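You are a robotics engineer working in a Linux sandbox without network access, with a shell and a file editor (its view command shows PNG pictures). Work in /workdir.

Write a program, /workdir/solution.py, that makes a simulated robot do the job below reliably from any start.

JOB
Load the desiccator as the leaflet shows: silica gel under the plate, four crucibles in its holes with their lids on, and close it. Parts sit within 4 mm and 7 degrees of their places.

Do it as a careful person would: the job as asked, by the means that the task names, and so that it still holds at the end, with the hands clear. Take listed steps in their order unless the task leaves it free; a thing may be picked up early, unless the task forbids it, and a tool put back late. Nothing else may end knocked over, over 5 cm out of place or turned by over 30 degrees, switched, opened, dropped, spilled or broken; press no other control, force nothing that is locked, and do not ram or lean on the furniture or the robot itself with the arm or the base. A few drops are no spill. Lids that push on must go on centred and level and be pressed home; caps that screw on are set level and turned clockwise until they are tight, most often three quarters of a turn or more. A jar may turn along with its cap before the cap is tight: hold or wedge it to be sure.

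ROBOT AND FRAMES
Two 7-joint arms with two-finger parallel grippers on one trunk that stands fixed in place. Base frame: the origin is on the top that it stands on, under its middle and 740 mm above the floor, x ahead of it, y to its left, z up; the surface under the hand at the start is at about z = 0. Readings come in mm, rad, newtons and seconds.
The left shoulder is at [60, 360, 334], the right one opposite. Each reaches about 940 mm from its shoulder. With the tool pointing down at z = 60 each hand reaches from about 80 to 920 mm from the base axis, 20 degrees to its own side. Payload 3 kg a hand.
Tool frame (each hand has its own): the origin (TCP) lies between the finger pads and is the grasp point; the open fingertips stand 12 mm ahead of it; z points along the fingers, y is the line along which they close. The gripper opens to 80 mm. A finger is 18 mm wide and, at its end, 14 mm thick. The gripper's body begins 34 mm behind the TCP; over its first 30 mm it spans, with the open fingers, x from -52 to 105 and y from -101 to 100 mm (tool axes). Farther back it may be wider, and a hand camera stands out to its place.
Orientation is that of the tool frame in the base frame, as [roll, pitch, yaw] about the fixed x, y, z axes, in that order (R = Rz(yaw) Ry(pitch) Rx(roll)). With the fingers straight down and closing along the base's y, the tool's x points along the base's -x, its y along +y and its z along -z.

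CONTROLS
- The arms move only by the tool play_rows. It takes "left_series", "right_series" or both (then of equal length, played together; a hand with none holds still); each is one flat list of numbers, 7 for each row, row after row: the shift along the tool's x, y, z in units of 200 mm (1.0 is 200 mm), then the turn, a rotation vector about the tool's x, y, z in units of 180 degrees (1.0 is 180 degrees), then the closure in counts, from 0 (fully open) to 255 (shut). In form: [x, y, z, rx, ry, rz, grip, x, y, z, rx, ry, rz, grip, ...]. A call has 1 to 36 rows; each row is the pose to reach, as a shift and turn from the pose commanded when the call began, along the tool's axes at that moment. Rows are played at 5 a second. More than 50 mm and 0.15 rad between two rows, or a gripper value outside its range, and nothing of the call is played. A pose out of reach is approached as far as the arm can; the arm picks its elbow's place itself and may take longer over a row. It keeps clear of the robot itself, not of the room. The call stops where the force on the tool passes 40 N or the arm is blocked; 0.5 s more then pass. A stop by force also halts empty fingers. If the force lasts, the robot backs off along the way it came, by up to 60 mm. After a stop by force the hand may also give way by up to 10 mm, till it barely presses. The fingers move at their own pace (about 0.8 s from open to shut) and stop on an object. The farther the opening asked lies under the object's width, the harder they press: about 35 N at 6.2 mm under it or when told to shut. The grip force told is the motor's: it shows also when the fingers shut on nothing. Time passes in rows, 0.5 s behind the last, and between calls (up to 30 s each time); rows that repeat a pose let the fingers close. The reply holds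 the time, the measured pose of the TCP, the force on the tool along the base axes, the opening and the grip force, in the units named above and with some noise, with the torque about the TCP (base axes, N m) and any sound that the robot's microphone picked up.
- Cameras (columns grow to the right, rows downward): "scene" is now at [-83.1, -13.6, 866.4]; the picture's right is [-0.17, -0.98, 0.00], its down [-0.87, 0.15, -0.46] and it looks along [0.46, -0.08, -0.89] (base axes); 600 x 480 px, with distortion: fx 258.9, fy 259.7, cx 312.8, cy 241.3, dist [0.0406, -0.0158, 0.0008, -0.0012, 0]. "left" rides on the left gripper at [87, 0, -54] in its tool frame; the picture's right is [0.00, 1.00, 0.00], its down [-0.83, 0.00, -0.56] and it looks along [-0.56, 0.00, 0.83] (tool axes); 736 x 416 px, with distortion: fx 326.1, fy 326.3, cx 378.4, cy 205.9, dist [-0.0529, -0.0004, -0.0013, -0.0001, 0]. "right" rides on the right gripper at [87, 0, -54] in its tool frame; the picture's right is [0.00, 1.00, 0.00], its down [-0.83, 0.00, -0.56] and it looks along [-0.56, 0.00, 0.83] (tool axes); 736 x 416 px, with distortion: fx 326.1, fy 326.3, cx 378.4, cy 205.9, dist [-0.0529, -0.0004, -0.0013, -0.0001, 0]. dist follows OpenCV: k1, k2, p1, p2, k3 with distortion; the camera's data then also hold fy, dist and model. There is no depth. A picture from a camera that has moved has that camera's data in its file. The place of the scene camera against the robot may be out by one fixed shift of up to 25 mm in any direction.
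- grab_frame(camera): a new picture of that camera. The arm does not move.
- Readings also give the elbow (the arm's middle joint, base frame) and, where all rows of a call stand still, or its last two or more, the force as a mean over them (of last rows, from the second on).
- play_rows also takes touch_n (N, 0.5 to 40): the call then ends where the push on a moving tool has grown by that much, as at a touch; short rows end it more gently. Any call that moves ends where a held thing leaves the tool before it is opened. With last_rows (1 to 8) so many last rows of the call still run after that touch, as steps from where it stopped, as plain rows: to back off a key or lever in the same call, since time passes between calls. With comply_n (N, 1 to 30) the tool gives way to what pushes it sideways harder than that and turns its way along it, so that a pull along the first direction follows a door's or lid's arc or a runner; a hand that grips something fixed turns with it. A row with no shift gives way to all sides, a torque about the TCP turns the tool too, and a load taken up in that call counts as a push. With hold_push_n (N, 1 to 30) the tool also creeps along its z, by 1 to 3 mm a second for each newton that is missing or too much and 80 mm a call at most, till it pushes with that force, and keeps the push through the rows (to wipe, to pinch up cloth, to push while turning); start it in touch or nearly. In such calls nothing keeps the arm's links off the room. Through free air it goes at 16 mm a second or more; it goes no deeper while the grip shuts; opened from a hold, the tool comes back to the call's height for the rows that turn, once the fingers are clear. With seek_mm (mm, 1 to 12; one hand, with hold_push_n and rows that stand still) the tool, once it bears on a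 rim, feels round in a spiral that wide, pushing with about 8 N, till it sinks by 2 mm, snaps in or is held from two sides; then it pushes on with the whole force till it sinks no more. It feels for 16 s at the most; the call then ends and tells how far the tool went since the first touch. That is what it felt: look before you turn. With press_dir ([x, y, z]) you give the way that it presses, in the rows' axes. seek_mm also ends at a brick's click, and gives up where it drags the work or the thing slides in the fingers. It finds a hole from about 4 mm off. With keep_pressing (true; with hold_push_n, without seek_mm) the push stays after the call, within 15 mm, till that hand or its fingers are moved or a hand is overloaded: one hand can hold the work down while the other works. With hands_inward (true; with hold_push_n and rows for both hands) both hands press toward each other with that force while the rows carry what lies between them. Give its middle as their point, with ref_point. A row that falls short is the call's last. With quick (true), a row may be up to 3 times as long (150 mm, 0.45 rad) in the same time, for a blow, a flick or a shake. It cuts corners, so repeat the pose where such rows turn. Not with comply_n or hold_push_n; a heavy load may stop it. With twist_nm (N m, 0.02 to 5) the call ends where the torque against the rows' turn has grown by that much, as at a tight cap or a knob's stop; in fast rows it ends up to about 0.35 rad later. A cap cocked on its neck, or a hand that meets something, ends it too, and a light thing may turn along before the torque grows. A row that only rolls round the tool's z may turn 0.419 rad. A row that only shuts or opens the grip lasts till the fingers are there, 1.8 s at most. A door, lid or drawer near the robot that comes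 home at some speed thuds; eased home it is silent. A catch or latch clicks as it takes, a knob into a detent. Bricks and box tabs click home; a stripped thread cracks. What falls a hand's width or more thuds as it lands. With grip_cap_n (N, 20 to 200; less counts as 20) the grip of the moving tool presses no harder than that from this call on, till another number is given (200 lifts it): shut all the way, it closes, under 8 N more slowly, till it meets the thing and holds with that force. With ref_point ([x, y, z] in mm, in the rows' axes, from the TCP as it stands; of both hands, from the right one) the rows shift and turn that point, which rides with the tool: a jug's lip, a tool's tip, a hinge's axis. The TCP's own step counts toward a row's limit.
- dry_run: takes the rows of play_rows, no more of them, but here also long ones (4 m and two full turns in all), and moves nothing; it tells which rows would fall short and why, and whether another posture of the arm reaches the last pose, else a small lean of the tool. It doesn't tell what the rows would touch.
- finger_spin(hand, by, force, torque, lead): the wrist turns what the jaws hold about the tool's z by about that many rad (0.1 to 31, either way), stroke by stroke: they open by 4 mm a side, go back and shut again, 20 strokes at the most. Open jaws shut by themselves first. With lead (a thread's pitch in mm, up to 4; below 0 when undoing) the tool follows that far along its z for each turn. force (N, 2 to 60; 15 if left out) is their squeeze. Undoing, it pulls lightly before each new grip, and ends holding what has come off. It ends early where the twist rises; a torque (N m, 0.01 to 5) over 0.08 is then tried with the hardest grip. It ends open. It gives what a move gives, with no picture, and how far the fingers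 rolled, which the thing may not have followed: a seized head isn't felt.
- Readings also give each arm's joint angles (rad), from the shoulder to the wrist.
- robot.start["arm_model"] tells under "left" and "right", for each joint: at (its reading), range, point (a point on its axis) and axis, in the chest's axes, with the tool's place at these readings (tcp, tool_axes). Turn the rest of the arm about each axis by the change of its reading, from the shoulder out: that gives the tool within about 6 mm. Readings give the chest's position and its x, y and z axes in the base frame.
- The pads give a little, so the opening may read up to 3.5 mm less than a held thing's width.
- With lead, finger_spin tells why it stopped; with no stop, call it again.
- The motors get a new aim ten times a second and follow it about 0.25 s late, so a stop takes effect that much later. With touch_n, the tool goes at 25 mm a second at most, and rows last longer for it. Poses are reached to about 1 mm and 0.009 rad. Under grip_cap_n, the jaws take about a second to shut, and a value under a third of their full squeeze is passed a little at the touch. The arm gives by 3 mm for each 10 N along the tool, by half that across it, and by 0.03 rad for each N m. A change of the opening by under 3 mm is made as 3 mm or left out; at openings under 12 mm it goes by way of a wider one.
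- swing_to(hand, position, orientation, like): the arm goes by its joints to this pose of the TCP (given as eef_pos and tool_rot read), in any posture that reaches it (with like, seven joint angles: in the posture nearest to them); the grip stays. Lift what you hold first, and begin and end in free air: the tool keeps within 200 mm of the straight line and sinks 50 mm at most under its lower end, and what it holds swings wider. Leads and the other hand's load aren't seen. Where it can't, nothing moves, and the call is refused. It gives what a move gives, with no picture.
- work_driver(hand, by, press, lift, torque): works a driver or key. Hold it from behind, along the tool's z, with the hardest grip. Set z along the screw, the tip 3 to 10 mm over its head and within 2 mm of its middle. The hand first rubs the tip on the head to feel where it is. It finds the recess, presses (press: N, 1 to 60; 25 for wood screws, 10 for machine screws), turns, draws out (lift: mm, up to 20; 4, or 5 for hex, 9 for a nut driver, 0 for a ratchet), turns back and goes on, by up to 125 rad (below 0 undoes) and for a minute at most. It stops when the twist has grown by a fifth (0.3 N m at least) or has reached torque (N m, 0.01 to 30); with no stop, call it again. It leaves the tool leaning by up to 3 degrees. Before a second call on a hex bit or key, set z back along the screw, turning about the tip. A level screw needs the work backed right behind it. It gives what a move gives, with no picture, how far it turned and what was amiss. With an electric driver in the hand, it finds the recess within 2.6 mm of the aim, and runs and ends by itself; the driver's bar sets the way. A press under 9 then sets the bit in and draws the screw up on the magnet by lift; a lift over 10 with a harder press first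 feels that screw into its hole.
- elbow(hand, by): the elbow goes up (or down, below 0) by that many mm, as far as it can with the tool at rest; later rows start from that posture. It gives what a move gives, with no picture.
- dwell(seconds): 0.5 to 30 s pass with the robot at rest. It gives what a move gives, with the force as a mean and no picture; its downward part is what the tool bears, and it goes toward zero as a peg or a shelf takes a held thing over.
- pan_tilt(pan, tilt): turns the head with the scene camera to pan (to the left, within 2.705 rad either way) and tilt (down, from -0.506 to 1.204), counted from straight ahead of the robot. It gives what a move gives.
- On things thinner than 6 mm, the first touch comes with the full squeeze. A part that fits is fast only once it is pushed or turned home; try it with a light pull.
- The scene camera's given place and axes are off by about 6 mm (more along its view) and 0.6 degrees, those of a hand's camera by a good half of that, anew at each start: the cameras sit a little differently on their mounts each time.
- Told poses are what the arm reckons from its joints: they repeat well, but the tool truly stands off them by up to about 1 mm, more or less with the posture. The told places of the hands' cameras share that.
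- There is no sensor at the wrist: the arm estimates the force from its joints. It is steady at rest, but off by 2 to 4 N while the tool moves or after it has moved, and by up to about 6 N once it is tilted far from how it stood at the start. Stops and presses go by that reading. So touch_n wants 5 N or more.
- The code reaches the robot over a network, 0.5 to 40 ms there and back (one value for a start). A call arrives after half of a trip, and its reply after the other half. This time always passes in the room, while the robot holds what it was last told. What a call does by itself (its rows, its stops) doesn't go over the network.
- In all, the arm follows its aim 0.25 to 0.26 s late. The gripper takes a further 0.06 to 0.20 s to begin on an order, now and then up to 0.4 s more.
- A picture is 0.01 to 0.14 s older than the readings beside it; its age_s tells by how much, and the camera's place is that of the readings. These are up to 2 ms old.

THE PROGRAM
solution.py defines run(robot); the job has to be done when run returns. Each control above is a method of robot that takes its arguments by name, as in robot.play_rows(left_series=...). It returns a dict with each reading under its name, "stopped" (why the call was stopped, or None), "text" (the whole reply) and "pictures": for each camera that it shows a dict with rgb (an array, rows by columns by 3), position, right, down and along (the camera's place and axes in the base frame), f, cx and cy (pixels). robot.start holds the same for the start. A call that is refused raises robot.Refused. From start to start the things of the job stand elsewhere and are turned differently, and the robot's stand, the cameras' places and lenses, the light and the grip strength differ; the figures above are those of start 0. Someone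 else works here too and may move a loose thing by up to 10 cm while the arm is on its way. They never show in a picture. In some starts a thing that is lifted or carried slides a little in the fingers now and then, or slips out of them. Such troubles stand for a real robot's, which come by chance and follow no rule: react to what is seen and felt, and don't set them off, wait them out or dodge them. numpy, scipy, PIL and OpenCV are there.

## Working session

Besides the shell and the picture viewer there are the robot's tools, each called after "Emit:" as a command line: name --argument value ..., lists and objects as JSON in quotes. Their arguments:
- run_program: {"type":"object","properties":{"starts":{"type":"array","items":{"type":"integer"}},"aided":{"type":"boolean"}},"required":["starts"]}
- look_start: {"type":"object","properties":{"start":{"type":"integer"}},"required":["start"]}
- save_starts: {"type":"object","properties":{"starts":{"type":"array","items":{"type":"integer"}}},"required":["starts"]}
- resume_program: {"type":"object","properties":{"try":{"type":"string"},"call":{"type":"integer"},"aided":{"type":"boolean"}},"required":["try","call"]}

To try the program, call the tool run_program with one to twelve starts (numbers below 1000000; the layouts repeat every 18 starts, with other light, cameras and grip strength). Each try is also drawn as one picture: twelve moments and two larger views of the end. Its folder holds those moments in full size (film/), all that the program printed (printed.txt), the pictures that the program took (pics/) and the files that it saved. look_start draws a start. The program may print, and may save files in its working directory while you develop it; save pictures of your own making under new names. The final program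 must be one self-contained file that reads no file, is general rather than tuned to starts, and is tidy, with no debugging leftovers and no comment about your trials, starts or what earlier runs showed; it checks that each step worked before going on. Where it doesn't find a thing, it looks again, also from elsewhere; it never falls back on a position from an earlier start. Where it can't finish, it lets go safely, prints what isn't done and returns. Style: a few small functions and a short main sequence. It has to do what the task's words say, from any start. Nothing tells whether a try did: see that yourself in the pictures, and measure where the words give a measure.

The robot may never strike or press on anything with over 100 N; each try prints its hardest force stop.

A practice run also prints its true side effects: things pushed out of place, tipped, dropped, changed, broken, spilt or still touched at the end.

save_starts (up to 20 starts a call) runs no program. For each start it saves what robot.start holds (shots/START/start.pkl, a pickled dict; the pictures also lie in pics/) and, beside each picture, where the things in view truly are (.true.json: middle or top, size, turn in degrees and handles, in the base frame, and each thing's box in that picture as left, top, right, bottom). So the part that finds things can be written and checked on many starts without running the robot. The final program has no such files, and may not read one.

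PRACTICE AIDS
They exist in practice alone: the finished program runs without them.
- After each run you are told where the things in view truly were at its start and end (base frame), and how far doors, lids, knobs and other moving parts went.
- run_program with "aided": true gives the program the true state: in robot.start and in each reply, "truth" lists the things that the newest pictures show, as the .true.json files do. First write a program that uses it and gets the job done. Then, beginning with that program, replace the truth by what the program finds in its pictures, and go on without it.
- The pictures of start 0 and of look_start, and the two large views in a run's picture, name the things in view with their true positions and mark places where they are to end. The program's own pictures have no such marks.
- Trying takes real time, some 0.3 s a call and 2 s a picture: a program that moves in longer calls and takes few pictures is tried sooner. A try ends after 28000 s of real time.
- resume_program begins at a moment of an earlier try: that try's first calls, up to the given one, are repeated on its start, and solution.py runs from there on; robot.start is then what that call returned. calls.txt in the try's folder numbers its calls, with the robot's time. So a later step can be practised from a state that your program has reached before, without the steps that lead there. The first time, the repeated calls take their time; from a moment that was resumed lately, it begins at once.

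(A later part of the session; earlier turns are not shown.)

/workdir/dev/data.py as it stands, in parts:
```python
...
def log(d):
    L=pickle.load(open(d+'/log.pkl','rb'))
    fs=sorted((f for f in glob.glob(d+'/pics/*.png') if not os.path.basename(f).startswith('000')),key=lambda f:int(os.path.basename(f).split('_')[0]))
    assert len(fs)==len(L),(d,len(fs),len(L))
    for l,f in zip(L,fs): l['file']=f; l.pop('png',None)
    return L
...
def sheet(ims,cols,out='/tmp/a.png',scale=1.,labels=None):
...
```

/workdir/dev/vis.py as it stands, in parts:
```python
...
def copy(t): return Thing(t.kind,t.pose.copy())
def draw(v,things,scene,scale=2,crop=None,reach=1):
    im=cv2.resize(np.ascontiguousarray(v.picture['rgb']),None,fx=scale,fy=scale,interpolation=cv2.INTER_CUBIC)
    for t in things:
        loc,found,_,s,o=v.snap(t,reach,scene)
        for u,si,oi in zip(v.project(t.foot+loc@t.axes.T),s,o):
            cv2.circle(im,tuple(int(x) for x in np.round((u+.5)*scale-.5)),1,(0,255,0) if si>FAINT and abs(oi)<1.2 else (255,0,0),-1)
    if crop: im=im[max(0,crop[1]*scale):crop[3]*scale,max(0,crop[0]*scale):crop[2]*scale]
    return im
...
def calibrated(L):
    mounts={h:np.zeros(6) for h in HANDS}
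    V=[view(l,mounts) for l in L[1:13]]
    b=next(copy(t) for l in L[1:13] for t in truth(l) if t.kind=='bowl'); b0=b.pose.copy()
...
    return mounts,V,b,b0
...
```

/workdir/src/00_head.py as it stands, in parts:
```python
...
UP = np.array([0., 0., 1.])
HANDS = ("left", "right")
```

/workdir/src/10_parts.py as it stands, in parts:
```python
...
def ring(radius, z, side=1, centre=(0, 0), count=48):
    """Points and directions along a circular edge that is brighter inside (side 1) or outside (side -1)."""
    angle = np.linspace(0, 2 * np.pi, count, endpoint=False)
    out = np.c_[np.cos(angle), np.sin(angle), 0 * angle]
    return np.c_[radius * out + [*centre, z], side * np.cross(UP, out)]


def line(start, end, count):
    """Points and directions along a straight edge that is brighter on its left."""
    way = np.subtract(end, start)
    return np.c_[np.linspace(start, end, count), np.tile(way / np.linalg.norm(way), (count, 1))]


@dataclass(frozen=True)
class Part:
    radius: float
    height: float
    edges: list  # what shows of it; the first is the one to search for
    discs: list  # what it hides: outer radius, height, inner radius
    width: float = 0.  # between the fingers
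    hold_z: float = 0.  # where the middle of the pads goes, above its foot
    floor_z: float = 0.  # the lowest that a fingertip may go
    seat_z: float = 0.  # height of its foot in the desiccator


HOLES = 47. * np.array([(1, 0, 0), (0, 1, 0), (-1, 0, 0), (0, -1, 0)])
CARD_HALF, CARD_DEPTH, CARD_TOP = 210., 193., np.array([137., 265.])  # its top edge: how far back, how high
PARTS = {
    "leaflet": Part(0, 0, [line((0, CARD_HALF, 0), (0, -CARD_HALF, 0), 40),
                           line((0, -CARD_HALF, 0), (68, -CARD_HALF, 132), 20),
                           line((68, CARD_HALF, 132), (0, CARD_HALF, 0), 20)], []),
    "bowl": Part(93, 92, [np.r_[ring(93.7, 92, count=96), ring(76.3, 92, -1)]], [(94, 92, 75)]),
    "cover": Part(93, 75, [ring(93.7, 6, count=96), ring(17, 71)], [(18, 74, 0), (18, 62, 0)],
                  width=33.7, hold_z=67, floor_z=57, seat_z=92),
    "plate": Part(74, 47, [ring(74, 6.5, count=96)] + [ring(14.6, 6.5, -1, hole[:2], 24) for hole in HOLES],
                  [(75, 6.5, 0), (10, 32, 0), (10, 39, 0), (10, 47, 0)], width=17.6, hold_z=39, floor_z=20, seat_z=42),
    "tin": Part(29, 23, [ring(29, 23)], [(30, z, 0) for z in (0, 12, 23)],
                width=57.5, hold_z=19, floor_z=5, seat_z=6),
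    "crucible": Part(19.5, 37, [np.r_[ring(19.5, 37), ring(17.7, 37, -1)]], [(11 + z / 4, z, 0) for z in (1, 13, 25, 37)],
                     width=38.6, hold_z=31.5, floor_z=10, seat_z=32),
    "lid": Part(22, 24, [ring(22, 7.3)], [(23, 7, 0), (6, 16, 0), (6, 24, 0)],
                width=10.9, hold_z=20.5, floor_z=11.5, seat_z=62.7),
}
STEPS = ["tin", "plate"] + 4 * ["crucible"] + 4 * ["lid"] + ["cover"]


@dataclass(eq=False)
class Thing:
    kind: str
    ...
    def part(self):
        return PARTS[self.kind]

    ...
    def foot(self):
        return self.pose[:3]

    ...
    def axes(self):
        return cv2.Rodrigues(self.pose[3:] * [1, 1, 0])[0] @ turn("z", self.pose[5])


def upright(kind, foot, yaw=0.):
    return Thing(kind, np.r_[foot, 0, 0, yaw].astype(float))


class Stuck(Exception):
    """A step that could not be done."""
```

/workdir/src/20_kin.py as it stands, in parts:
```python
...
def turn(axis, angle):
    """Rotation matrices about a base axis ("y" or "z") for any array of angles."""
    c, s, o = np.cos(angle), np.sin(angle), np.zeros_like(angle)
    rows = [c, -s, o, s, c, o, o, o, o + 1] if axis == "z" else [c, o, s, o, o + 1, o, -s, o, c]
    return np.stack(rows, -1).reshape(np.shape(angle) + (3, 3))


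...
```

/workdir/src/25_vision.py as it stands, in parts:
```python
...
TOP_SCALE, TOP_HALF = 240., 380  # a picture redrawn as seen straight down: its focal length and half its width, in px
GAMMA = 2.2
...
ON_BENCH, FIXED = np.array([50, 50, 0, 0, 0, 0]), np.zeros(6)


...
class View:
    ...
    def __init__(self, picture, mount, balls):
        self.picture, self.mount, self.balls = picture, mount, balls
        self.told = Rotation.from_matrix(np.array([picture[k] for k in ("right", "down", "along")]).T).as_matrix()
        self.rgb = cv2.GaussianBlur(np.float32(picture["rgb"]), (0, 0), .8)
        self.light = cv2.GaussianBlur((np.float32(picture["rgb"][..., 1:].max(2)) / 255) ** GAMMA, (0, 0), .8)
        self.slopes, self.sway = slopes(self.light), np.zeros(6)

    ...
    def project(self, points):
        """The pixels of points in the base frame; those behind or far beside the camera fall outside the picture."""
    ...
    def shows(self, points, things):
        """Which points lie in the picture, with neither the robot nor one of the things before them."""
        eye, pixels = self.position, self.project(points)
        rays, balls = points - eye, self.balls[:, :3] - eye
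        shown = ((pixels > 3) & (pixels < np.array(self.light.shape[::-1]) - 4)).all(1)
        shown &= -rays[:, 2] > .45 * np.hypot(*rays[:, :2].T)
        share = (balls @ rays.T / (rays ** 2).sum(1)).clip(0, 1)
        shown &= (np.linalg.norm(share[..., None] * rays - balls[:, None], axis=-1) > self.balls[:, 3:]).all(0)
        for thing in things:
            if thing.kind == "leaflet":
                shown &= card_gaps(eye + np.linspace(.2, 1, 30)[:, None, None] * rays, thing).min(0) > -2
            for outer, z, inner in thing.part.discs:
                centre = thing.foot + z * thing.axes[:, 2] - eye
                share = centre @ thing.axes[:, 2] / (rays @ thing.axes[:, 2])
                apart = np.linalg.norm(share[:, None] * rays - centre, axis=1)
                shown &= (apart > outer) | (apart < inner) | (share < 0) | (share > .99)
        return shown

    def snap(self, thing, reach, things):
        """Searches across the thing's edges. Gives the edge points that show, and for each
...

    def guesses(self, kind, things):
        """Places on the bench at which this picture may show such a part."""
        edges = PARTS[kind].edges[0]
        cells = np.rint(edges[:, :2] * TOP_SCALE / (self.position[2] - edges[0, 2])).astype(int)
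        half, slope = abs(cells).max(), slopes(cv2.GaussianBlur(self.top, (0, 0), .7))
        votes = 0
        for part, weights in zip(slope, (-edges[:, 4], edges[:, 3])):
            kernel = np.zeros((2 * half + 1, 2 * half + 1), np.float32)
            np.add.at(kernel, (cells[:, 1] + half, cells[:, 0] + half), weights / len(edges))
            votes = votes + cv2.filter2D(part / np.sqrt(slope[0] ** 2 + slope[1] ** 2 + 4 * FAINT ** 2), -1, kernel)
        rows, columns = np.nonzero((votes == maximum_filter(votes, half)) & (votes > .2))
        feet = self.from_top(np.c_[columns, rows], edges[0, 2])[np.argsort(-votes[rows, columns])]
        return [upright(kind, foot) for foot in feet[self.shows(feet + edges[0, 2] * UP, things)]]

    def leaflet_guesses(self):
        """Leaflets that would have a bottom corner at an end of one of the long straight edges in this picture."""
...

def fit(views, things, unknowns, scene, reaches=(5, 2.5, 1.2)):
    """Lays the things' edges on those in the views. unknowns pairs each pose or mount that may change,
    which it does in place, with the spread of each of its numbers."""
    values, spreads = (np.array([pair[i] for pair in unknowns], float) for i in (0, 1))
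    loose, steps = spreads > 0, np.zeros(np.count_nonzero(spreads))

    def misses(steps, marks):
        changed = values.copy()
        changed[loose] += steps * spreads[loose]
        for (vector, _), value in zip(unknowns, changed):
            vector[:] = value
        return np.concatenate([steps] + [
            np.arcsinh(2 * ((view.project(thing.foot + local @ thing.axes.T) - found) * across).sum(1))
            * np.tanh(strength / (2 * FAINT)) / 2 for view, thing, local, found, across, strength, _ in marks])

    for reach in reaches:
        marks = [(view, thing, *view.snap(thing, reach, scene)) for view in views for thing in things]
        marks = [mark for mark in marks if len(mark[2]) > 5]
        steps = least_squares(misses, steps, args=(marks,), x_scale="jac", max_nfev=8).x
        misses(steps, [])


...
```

```bash
cd /workdir; cat dev/exp_tin.py | head -45; python - <<'EOF'
s=open('src/10_parts.py').read()
s=s.replace("ring(19.5, 37), ring(17.7, 37, -1)","ring(19.75, 37), ring(17.95, 37, -1)").replace("[ring(29, 23)]","[ring(29.1, 23)]")
open('src/10_parts.py','w').write(s)
EOF
```

```text
import os
def run(robot):
    np.set_printoptions(precision=1, suppress=True, linewidth=170)
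    n = int(os.getcwd().split('start')[-1].split('/')[0]) if 'start' in os.getcwd() else 0
    A = Arms(robot)
    for h in HANDS:
        A.grip[h] = 0
        p, axes = A.pose(h); A.move(h, [p[0], p[1], 450], axes, step=40)
    for h in HANDS: A.swing(h, REST)
    A.things = look(A, 'scene', 'scene')
    for t in A.things: t.foot[2] = 0
    bowl, tin = [next(t for t in A.things if t.kind == k) for k in ('bowl', 'tin')]
    hand, way = A.reach({'left': 0, 'right': 3}, [w for w in grasp_ways(tin) if not w.note], 80, [tin]); axes = way.axes
    def where(kind): return next(t for t in look(A, hand, 'x') if t.kind == kind)
    def grab(z):
        for _ in range(3):
            t = where('tin'); A.move(hand, [*t.foot[:2], 55], axes)
            if np.linalg.norm(where('tin').foot - t.foot) < 2: break
        A.move(hand, [*t.foot[:2], z], axes, step=10); A.move(hand, [*t.foot[:2], z], axes); A.set_grip(hand, 0, grip_cap_n=25)
        return t
    rng = np.random.default_rng(int(robot.start['left_eef_pos'][0] * 10 + robot.start['pictures']['left']['rgb'].sum()))
    for k in range(8):
        z, op = [(22, 70), (27, 70), (22, 61), (27, 61)][k % 4]
        t = grab(z); A.move(hand, [*t.foot[:2], 54], axes, step=10)
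        a = where('tin'); A.set_grip(hand, op); A.set_grip(hand, 80); b = where('tin')
        P('bench', z, op, ((b.foot - a.foot) @ axes)[:2], b.t['tilt'])
    z, op = 27, 61
    t = grab(z); A.move(hand, [*t.foot[:2], 150], axes); A.things.remove(tin)
    hand, way = A.reach({hand: 0}, [Way(pointing(y), bowl.foot + np.outer([160, 110, 60], UP)) for y in YAWS], 70, [bowl]); axes = way.axes
    A.move(hand, bowl.foot + 70 * UP, axes); A.move(hand, bowl.foot + 59.7 * UP, axes, step=3, touch_n=6)
    a = where('tin'); A.set_grip(hand, op); A.move(hand, bowl.foot + 170 * UP, axes); b = where('tin')
    P('bowl', z, op, ((b.foot - a.foot) @ axes)[:2], b.t['tilt'], b.foot - where('bowl').foot)
    hand, foot, lean = pick(A, 'crucible', {'left': 0, 'right': 3})
    hand, way = A.reach({hand: 0}, [Way(pointing(y), bowl.foot + np.outer([170, 110, 60], UP)) for y in YAWS], 70, [bowl]); axes = way.axes
    A.move(hand, b.foot * [1, 1, 0] + 72 * UP, axes); A.move(hand, b.foot * [1, 1, 0] + 50 * UP, axes, step=1.5, touch_n=5)
    p = A.pose(hand)[0]; P('touch', p, 'foot z', p[2] - foot[2], A.read[hand + '_force'], A.read['stopped'], where('crucible').foot)
    for d in (8, 16, 24):
        A.move(hand, p + axes[:, 0] * d - UP * .7, axes, step=2); P('  drag', d, ((where('tin').foot - b.foot) @ axes)[:2], A.read[hand + '_force'], where('crucible').t['tilt'])
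    A.move(hand, p + 100 * UP, axes)
    pickle.dump(LOG, open('log.pkl', 'wb'))
```

```bash
cd /workdir; mkdir -p old; cp -r src old/src_ctx2; python - <<'EOF'
s=open('src/10_parts.py').read()
a=s.index("@dataclass(frozen=True)"); b=s.index("STEPS =")
s=s[:a]+'''@dataclass(frozen=True)
class Part:
    radius: float
    height: float
    edges: list  # what shows of it; the first is the one to search for
    discs: list = ()  # what it hides, as flat rings: outer radius, height, inner radius
    sure: float = .6  # the share of its edges that has to show
    width: float = 0.  # between the fingers
    play: float = 15.  # how much wider they open in the desiccator
    hold_z: float = 0.  # where the middle of the pads goes, above its foot
    floor_z: float = 0.  # the lowest that a fingertip may go
    seat_z: float = 0.  # height of its foot in the desiccator


HOLES = 47. * np.array([(1, 0, 0), (0, 1, 0), (-1, 0, 0), (0, -1, 0)])
CARD_HALF, CARD_DEPTH, CARD_TOP = 210., 193., np.array([137., 265.])  # its top edge: how far back, how high
PARTS = {
    "leaflet": Part(0, 0, [line((0, CARD_HALF, 0), (0, -CARD_HALF, 0), 40),
                           line((0, -CARD_HALF, 0), (68, -CARD_HALF, 132), 20),
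                           line((68, CARD_HALF, 132), (0, CARD_HALF, 0), 20)]),
    "bowl": Part(93, 92, [np.r_[ring(93.7, 92, count=96), ring(76.3, 92, -1)]], [(95, 91.9, 75)]),
    "cover": Part(93, 75, [ring(93.7, 6, count=96), ring(17, 71)], [(18, 70.9, 0), (18, 60, 0)],
                  width=33.7, hold_z=67, floor_z=57, seat_z=92),
    "plate": Part(74, 47, [ring(74, 6.5, count=96)] + [ring(14.6, 6.5, -1, hole[:2], 24) for hole in HOLES],
                  [(75, 6.4, 0), (10, 32, 0), (10, 39, 0), (10, 47, 0)],
                  width=17.6, hold_z=39, floor_z=20, seat_z=42),
    "tin": Part(29, 23, [ring(29.1, 23)], [(30, z, 0) for z in (0, 12, 22.9)], sure=.35,
                width=57, play=12, hold_z=23, floor_z=5, seat_z=6),
    "crucible": Part(19.5, 37, [np.r_[ring(19.75, 37), ring(17.95, 37, -1)]],
                     [(11 + z / 4, z, 0) for z in (1, 13, 25, 36.9)], sure=.4,
                     width=38.6, play=5.5, hold_z=31.5, floor_z=10, seat_z=32),
    "lid": Part(22, 24, [ring(22, 7.3)], [(23, 7.2, 0), (6, 16, 0), (6, 24, 0)], sure=.7,
                width=10.9, hold_z=20.5, floor_z=11.5, seat_z=62.7),
}
'''+s[b:]
s=s.replace('''@ turn("z", self.pose[5])
''','''@ turn("z", self.pose[5])

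    @property
    def tilt(self):
        return np.hypot(*self.pose[3:5])
''')
s=s.replace('''class Stuck(Exception):
    """A step that could not be done."""
''','''def apart(a, b):
    """The level distance between two points."""
    return np.hypot(a[0] - b[0], a[1] - b[1])


class Stuck(Exception):
    """A step that cannot be done."""


class Lost(Exception):
    """A part is not where it was thought to be."""
''')
open('src/10_parts.py','w').write(s)

s=open('src/25_vision.py').read()
s=s.replace("GAMMA = 2.2\n","").replace("** GAMMA","** 2.2")
s=s.replace("""FAINT, STRONG = .03, .1  # an edge that just shows, as the slope of the root of brightness per px
ON_BENCH, FIXED = np.array([50, 50, 0, 0, 0, 0]), np.zeros(6)
""","""FAINT, STRONG = .03, .1  # the contrast of an edge between white parts, and of one against the bench
# How far each number of a pose may be off: of an upright part, of any part, of a camera, and of a reported hand pose.
LEVEL, LOOSE = (20, 20, 0, 0, 0, .05), (3, 3, 3, .07, .07, .05)
MOUNT, SWAY = (3, 3, 4, .006, .006, .006), (.6, .6, .6, .001, .001, .001)
""")
s=s.replace("""        self.rgb = cv2.GaussianBlur(np.float32(picture["rgb"]), (0, 0), .8)
""","")
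s=s.replace("apart = np.linalg","off = np.linalg").replace("(apart > outer) | (apart < inner)","(off > outer) | (off < inner)").replace("(share > .99)","(share > 1)")
s=s.replace("def guesses(self, kind, things):\n        \"\"\"Places on the bench at which this picture may show such a part.\"\"\"\n        edges = PARTS[kind].edges[0]\n",
"def guesses(self, kind, things, z=0.):\n        \"\"\"Such parts as this picture may show standing at that height, the likeliest first.\"\"\"\n        edges = PARTS[kind].edges[0] + [0, 0, z, 0, 0, 0]\n")
s=s.replace("[upright(kind, foot) for foot in feet[","[upright(kind, foot + z * UP) for foot in feet[")
a=s.index("\n\ndef fit(")
s=s[:a]+'''
    def blue_at(self, point):
        red, green, blue = cv2.getRectSubPix(np.uint8(self.picture["rgb"]), (7, 7), self.project(point)).mean((0, 1))
        return blue > 1.3 * max(red, green)


def fit(views, thing, spread, scene, reaches=(5, 2.5, 1.2), cameras=()):
    """Moves a thing so that its edges lie on those in the views. cameras adds further poses with their spreads."""
    unknowns = [(thing.pose, spread), *cameras]
    values, spreads = (np.array(column, float) for column in zip(*unknowns))
    loose, steps = spreads > 0, np.zeros(np.count_nonzero(spreads))

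    def misses(steps, marks):
        changed = values.copy()
        changed[loose] += steps * spreads[loose]
        for (pose, _), value in zip(unknowns, changed):
            pose[:] = value
        axes = thing.axes
        return np.concatenate([steps] + [
            np.arcsinh(2 * ((view.project(thing.foot + local @ axes.T) - found) * across).sum(1))
            * np.tanh(strength / (2 * FAINT)) / 2 for view, local, found, across, strength, _ in marks if len(local)])

    for reach in reaches:
        marks = [(view, *view.snap(thing, reach, scene)) for view in views]
        steps = least_squares(misses, steps, args=(marks,), x_scale="jac", max_nfev=8).x
        misses(steps, [])


def match(views, thing, scene, reach=1.):
    """The share of the thing's visible edges that lie where they should, and how many outlines of it are visible."""
    strength, offset = np.concatenate([view.snap(thing, reach, scene)[3:] for view in views], axis=1)
    hits = np.tanh(strength / (STRONG if thing.foot[2] < 20 else FAINT)) * np.exp(-(offset / .8) ** 4)
    return hits.sum() / max(len(hits), 12), len(hits) / sum(map(len, thing.part.edges))


def confirm(views, guess, scene):
    """Fits a guess to the views. Gives the share of its edges that bear it out, or 0 if it is no such part."""
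    if guess.kind == "plate":
        turned = [upright("plate", guess.foot, yaw) for yaw in np.arange(0, np.pi / 2, .1)]
        guess.pose[5] = max(turned, key=lambda plate: match(views, plate, scene, 5)).pose[5]
    if match(views, guess, scene, 6)[0] < guess.part.sure - .15 or any(
            abs(t.foot[2] - guess.foot[2]) < 4 and apart(t.foot, guess.foot) < max(t.part.radius, guess.part.radius)
            for t in scene):
        return 0
    fit(views, guess, LEVEL, scene, (5, 2))
    share, outlines = match(views, guess, scene, 1 if len(views) == 1 else 3)
    top = guess.foot + guess.part.height * UP
    coloured = any(view.shows(top[None], scene)[0] and view.blue_at(top) for view in views)
    return share * (share > guess.part.sure and outlines > .45 * min(len(views), 3) and coloured == (guess.kind == "tin"))


def find(views, kind, scene, count):
    """At most so many parts of a kind that stand on the bench, the surest first."""
    shares = {}
    for view in views:
        for guess in view.guesses(kind, scene):
            if all(apart(guess.foot, thing.foot) > (20 if share else 5) for thing, share in shares.items()):
                shares[guess] = confirm(views, guess, scene)
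    found = []
    for thing in sorted(filter(shares.get, shares), key=shares.get, reverse=True):
        found += [thing] * all(apart(thing.foot, other.foot) > 20 for other in found)
    return found[:count]


def find_leaflet(views):
    def evidence(views, leaflet):
        share, outlines = match(views, leaflet, [], 12)
        return (share - .6) * outlines

    guesses = []
    for view in views:
        for guess in sorted(view.leaflet_guesses(), key=lambda guess: -evidence([view], guess))[:8]:
            fit([view], guess, LEVEL, [], (12, 5, 2))
            guesses.append(guess)
    best = max(guesses, key=lambda guess: evidence(views, guess), default=None)
    return best if best and evidence(views, best) > .17 else None

'''
open('src/25_vision.py','w').write(s)
s=open('dev/vis.py').read()
s=s.replace("fit(V,[b],[(b.pose,ON_BENCH)]+[(m,MOUNT) for m in mounts.values()]+[(v.sway,SWAY) for v in V],[],(10,5,2,1))","fit(V,b,LEVEL,[],(10,5,2,1),[(m,MOUNT) for m in mounts.values()]+[(v.sway,SWAY) for v in V])")
open('dev/vis.py','w').write(s)
EOF
cat > /tmp/t4.py <<'EOF'
import sys,time; sys.path.insert(0,'/workdir/dev')
from vis import *
ims=[]
for d in ('runs/014_start15','runs/014_start12'):
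    L=log(d); mounts={h:np.zeros(6) for h in HANDS}
    V=[view(l,mounts) for l in L[1:7]]
    B=find_leaflet(V); print(B,[np.round(match([v],B,[],12),2) for v in V])
    ims+=[draw(v,[B],[],1,reach=12) for v in V if match([v],B,[],12)[1]>.1]
sheet(ims,3,'/tmp/a.png',.7)
EOF
python /tmp/t4.py
```

```text
Thing(kind='leaflet', pose=array([ 547.52, -152.54,    0.  ,    0.  ,    0.  ,    0.06])) [array([0.96, 0.66]), array([0.8 , 0.45]), array([0.65, 0.3 ]), array([0.88, 1.  ]), array([0.17, 0.79]), array([0.21, 0.28])]
Thing(kind='leaflet', pose=array([ 621.67, -122.04,    0.  ,    0.  ,    0.  ,    6.25])) [array([0.95, 0.76]), array([0.91, 0.46]), array([0., 0.]), array([0.56, 1.  ]), array([0.54, 1.  ]), array([0., 0.])]
```

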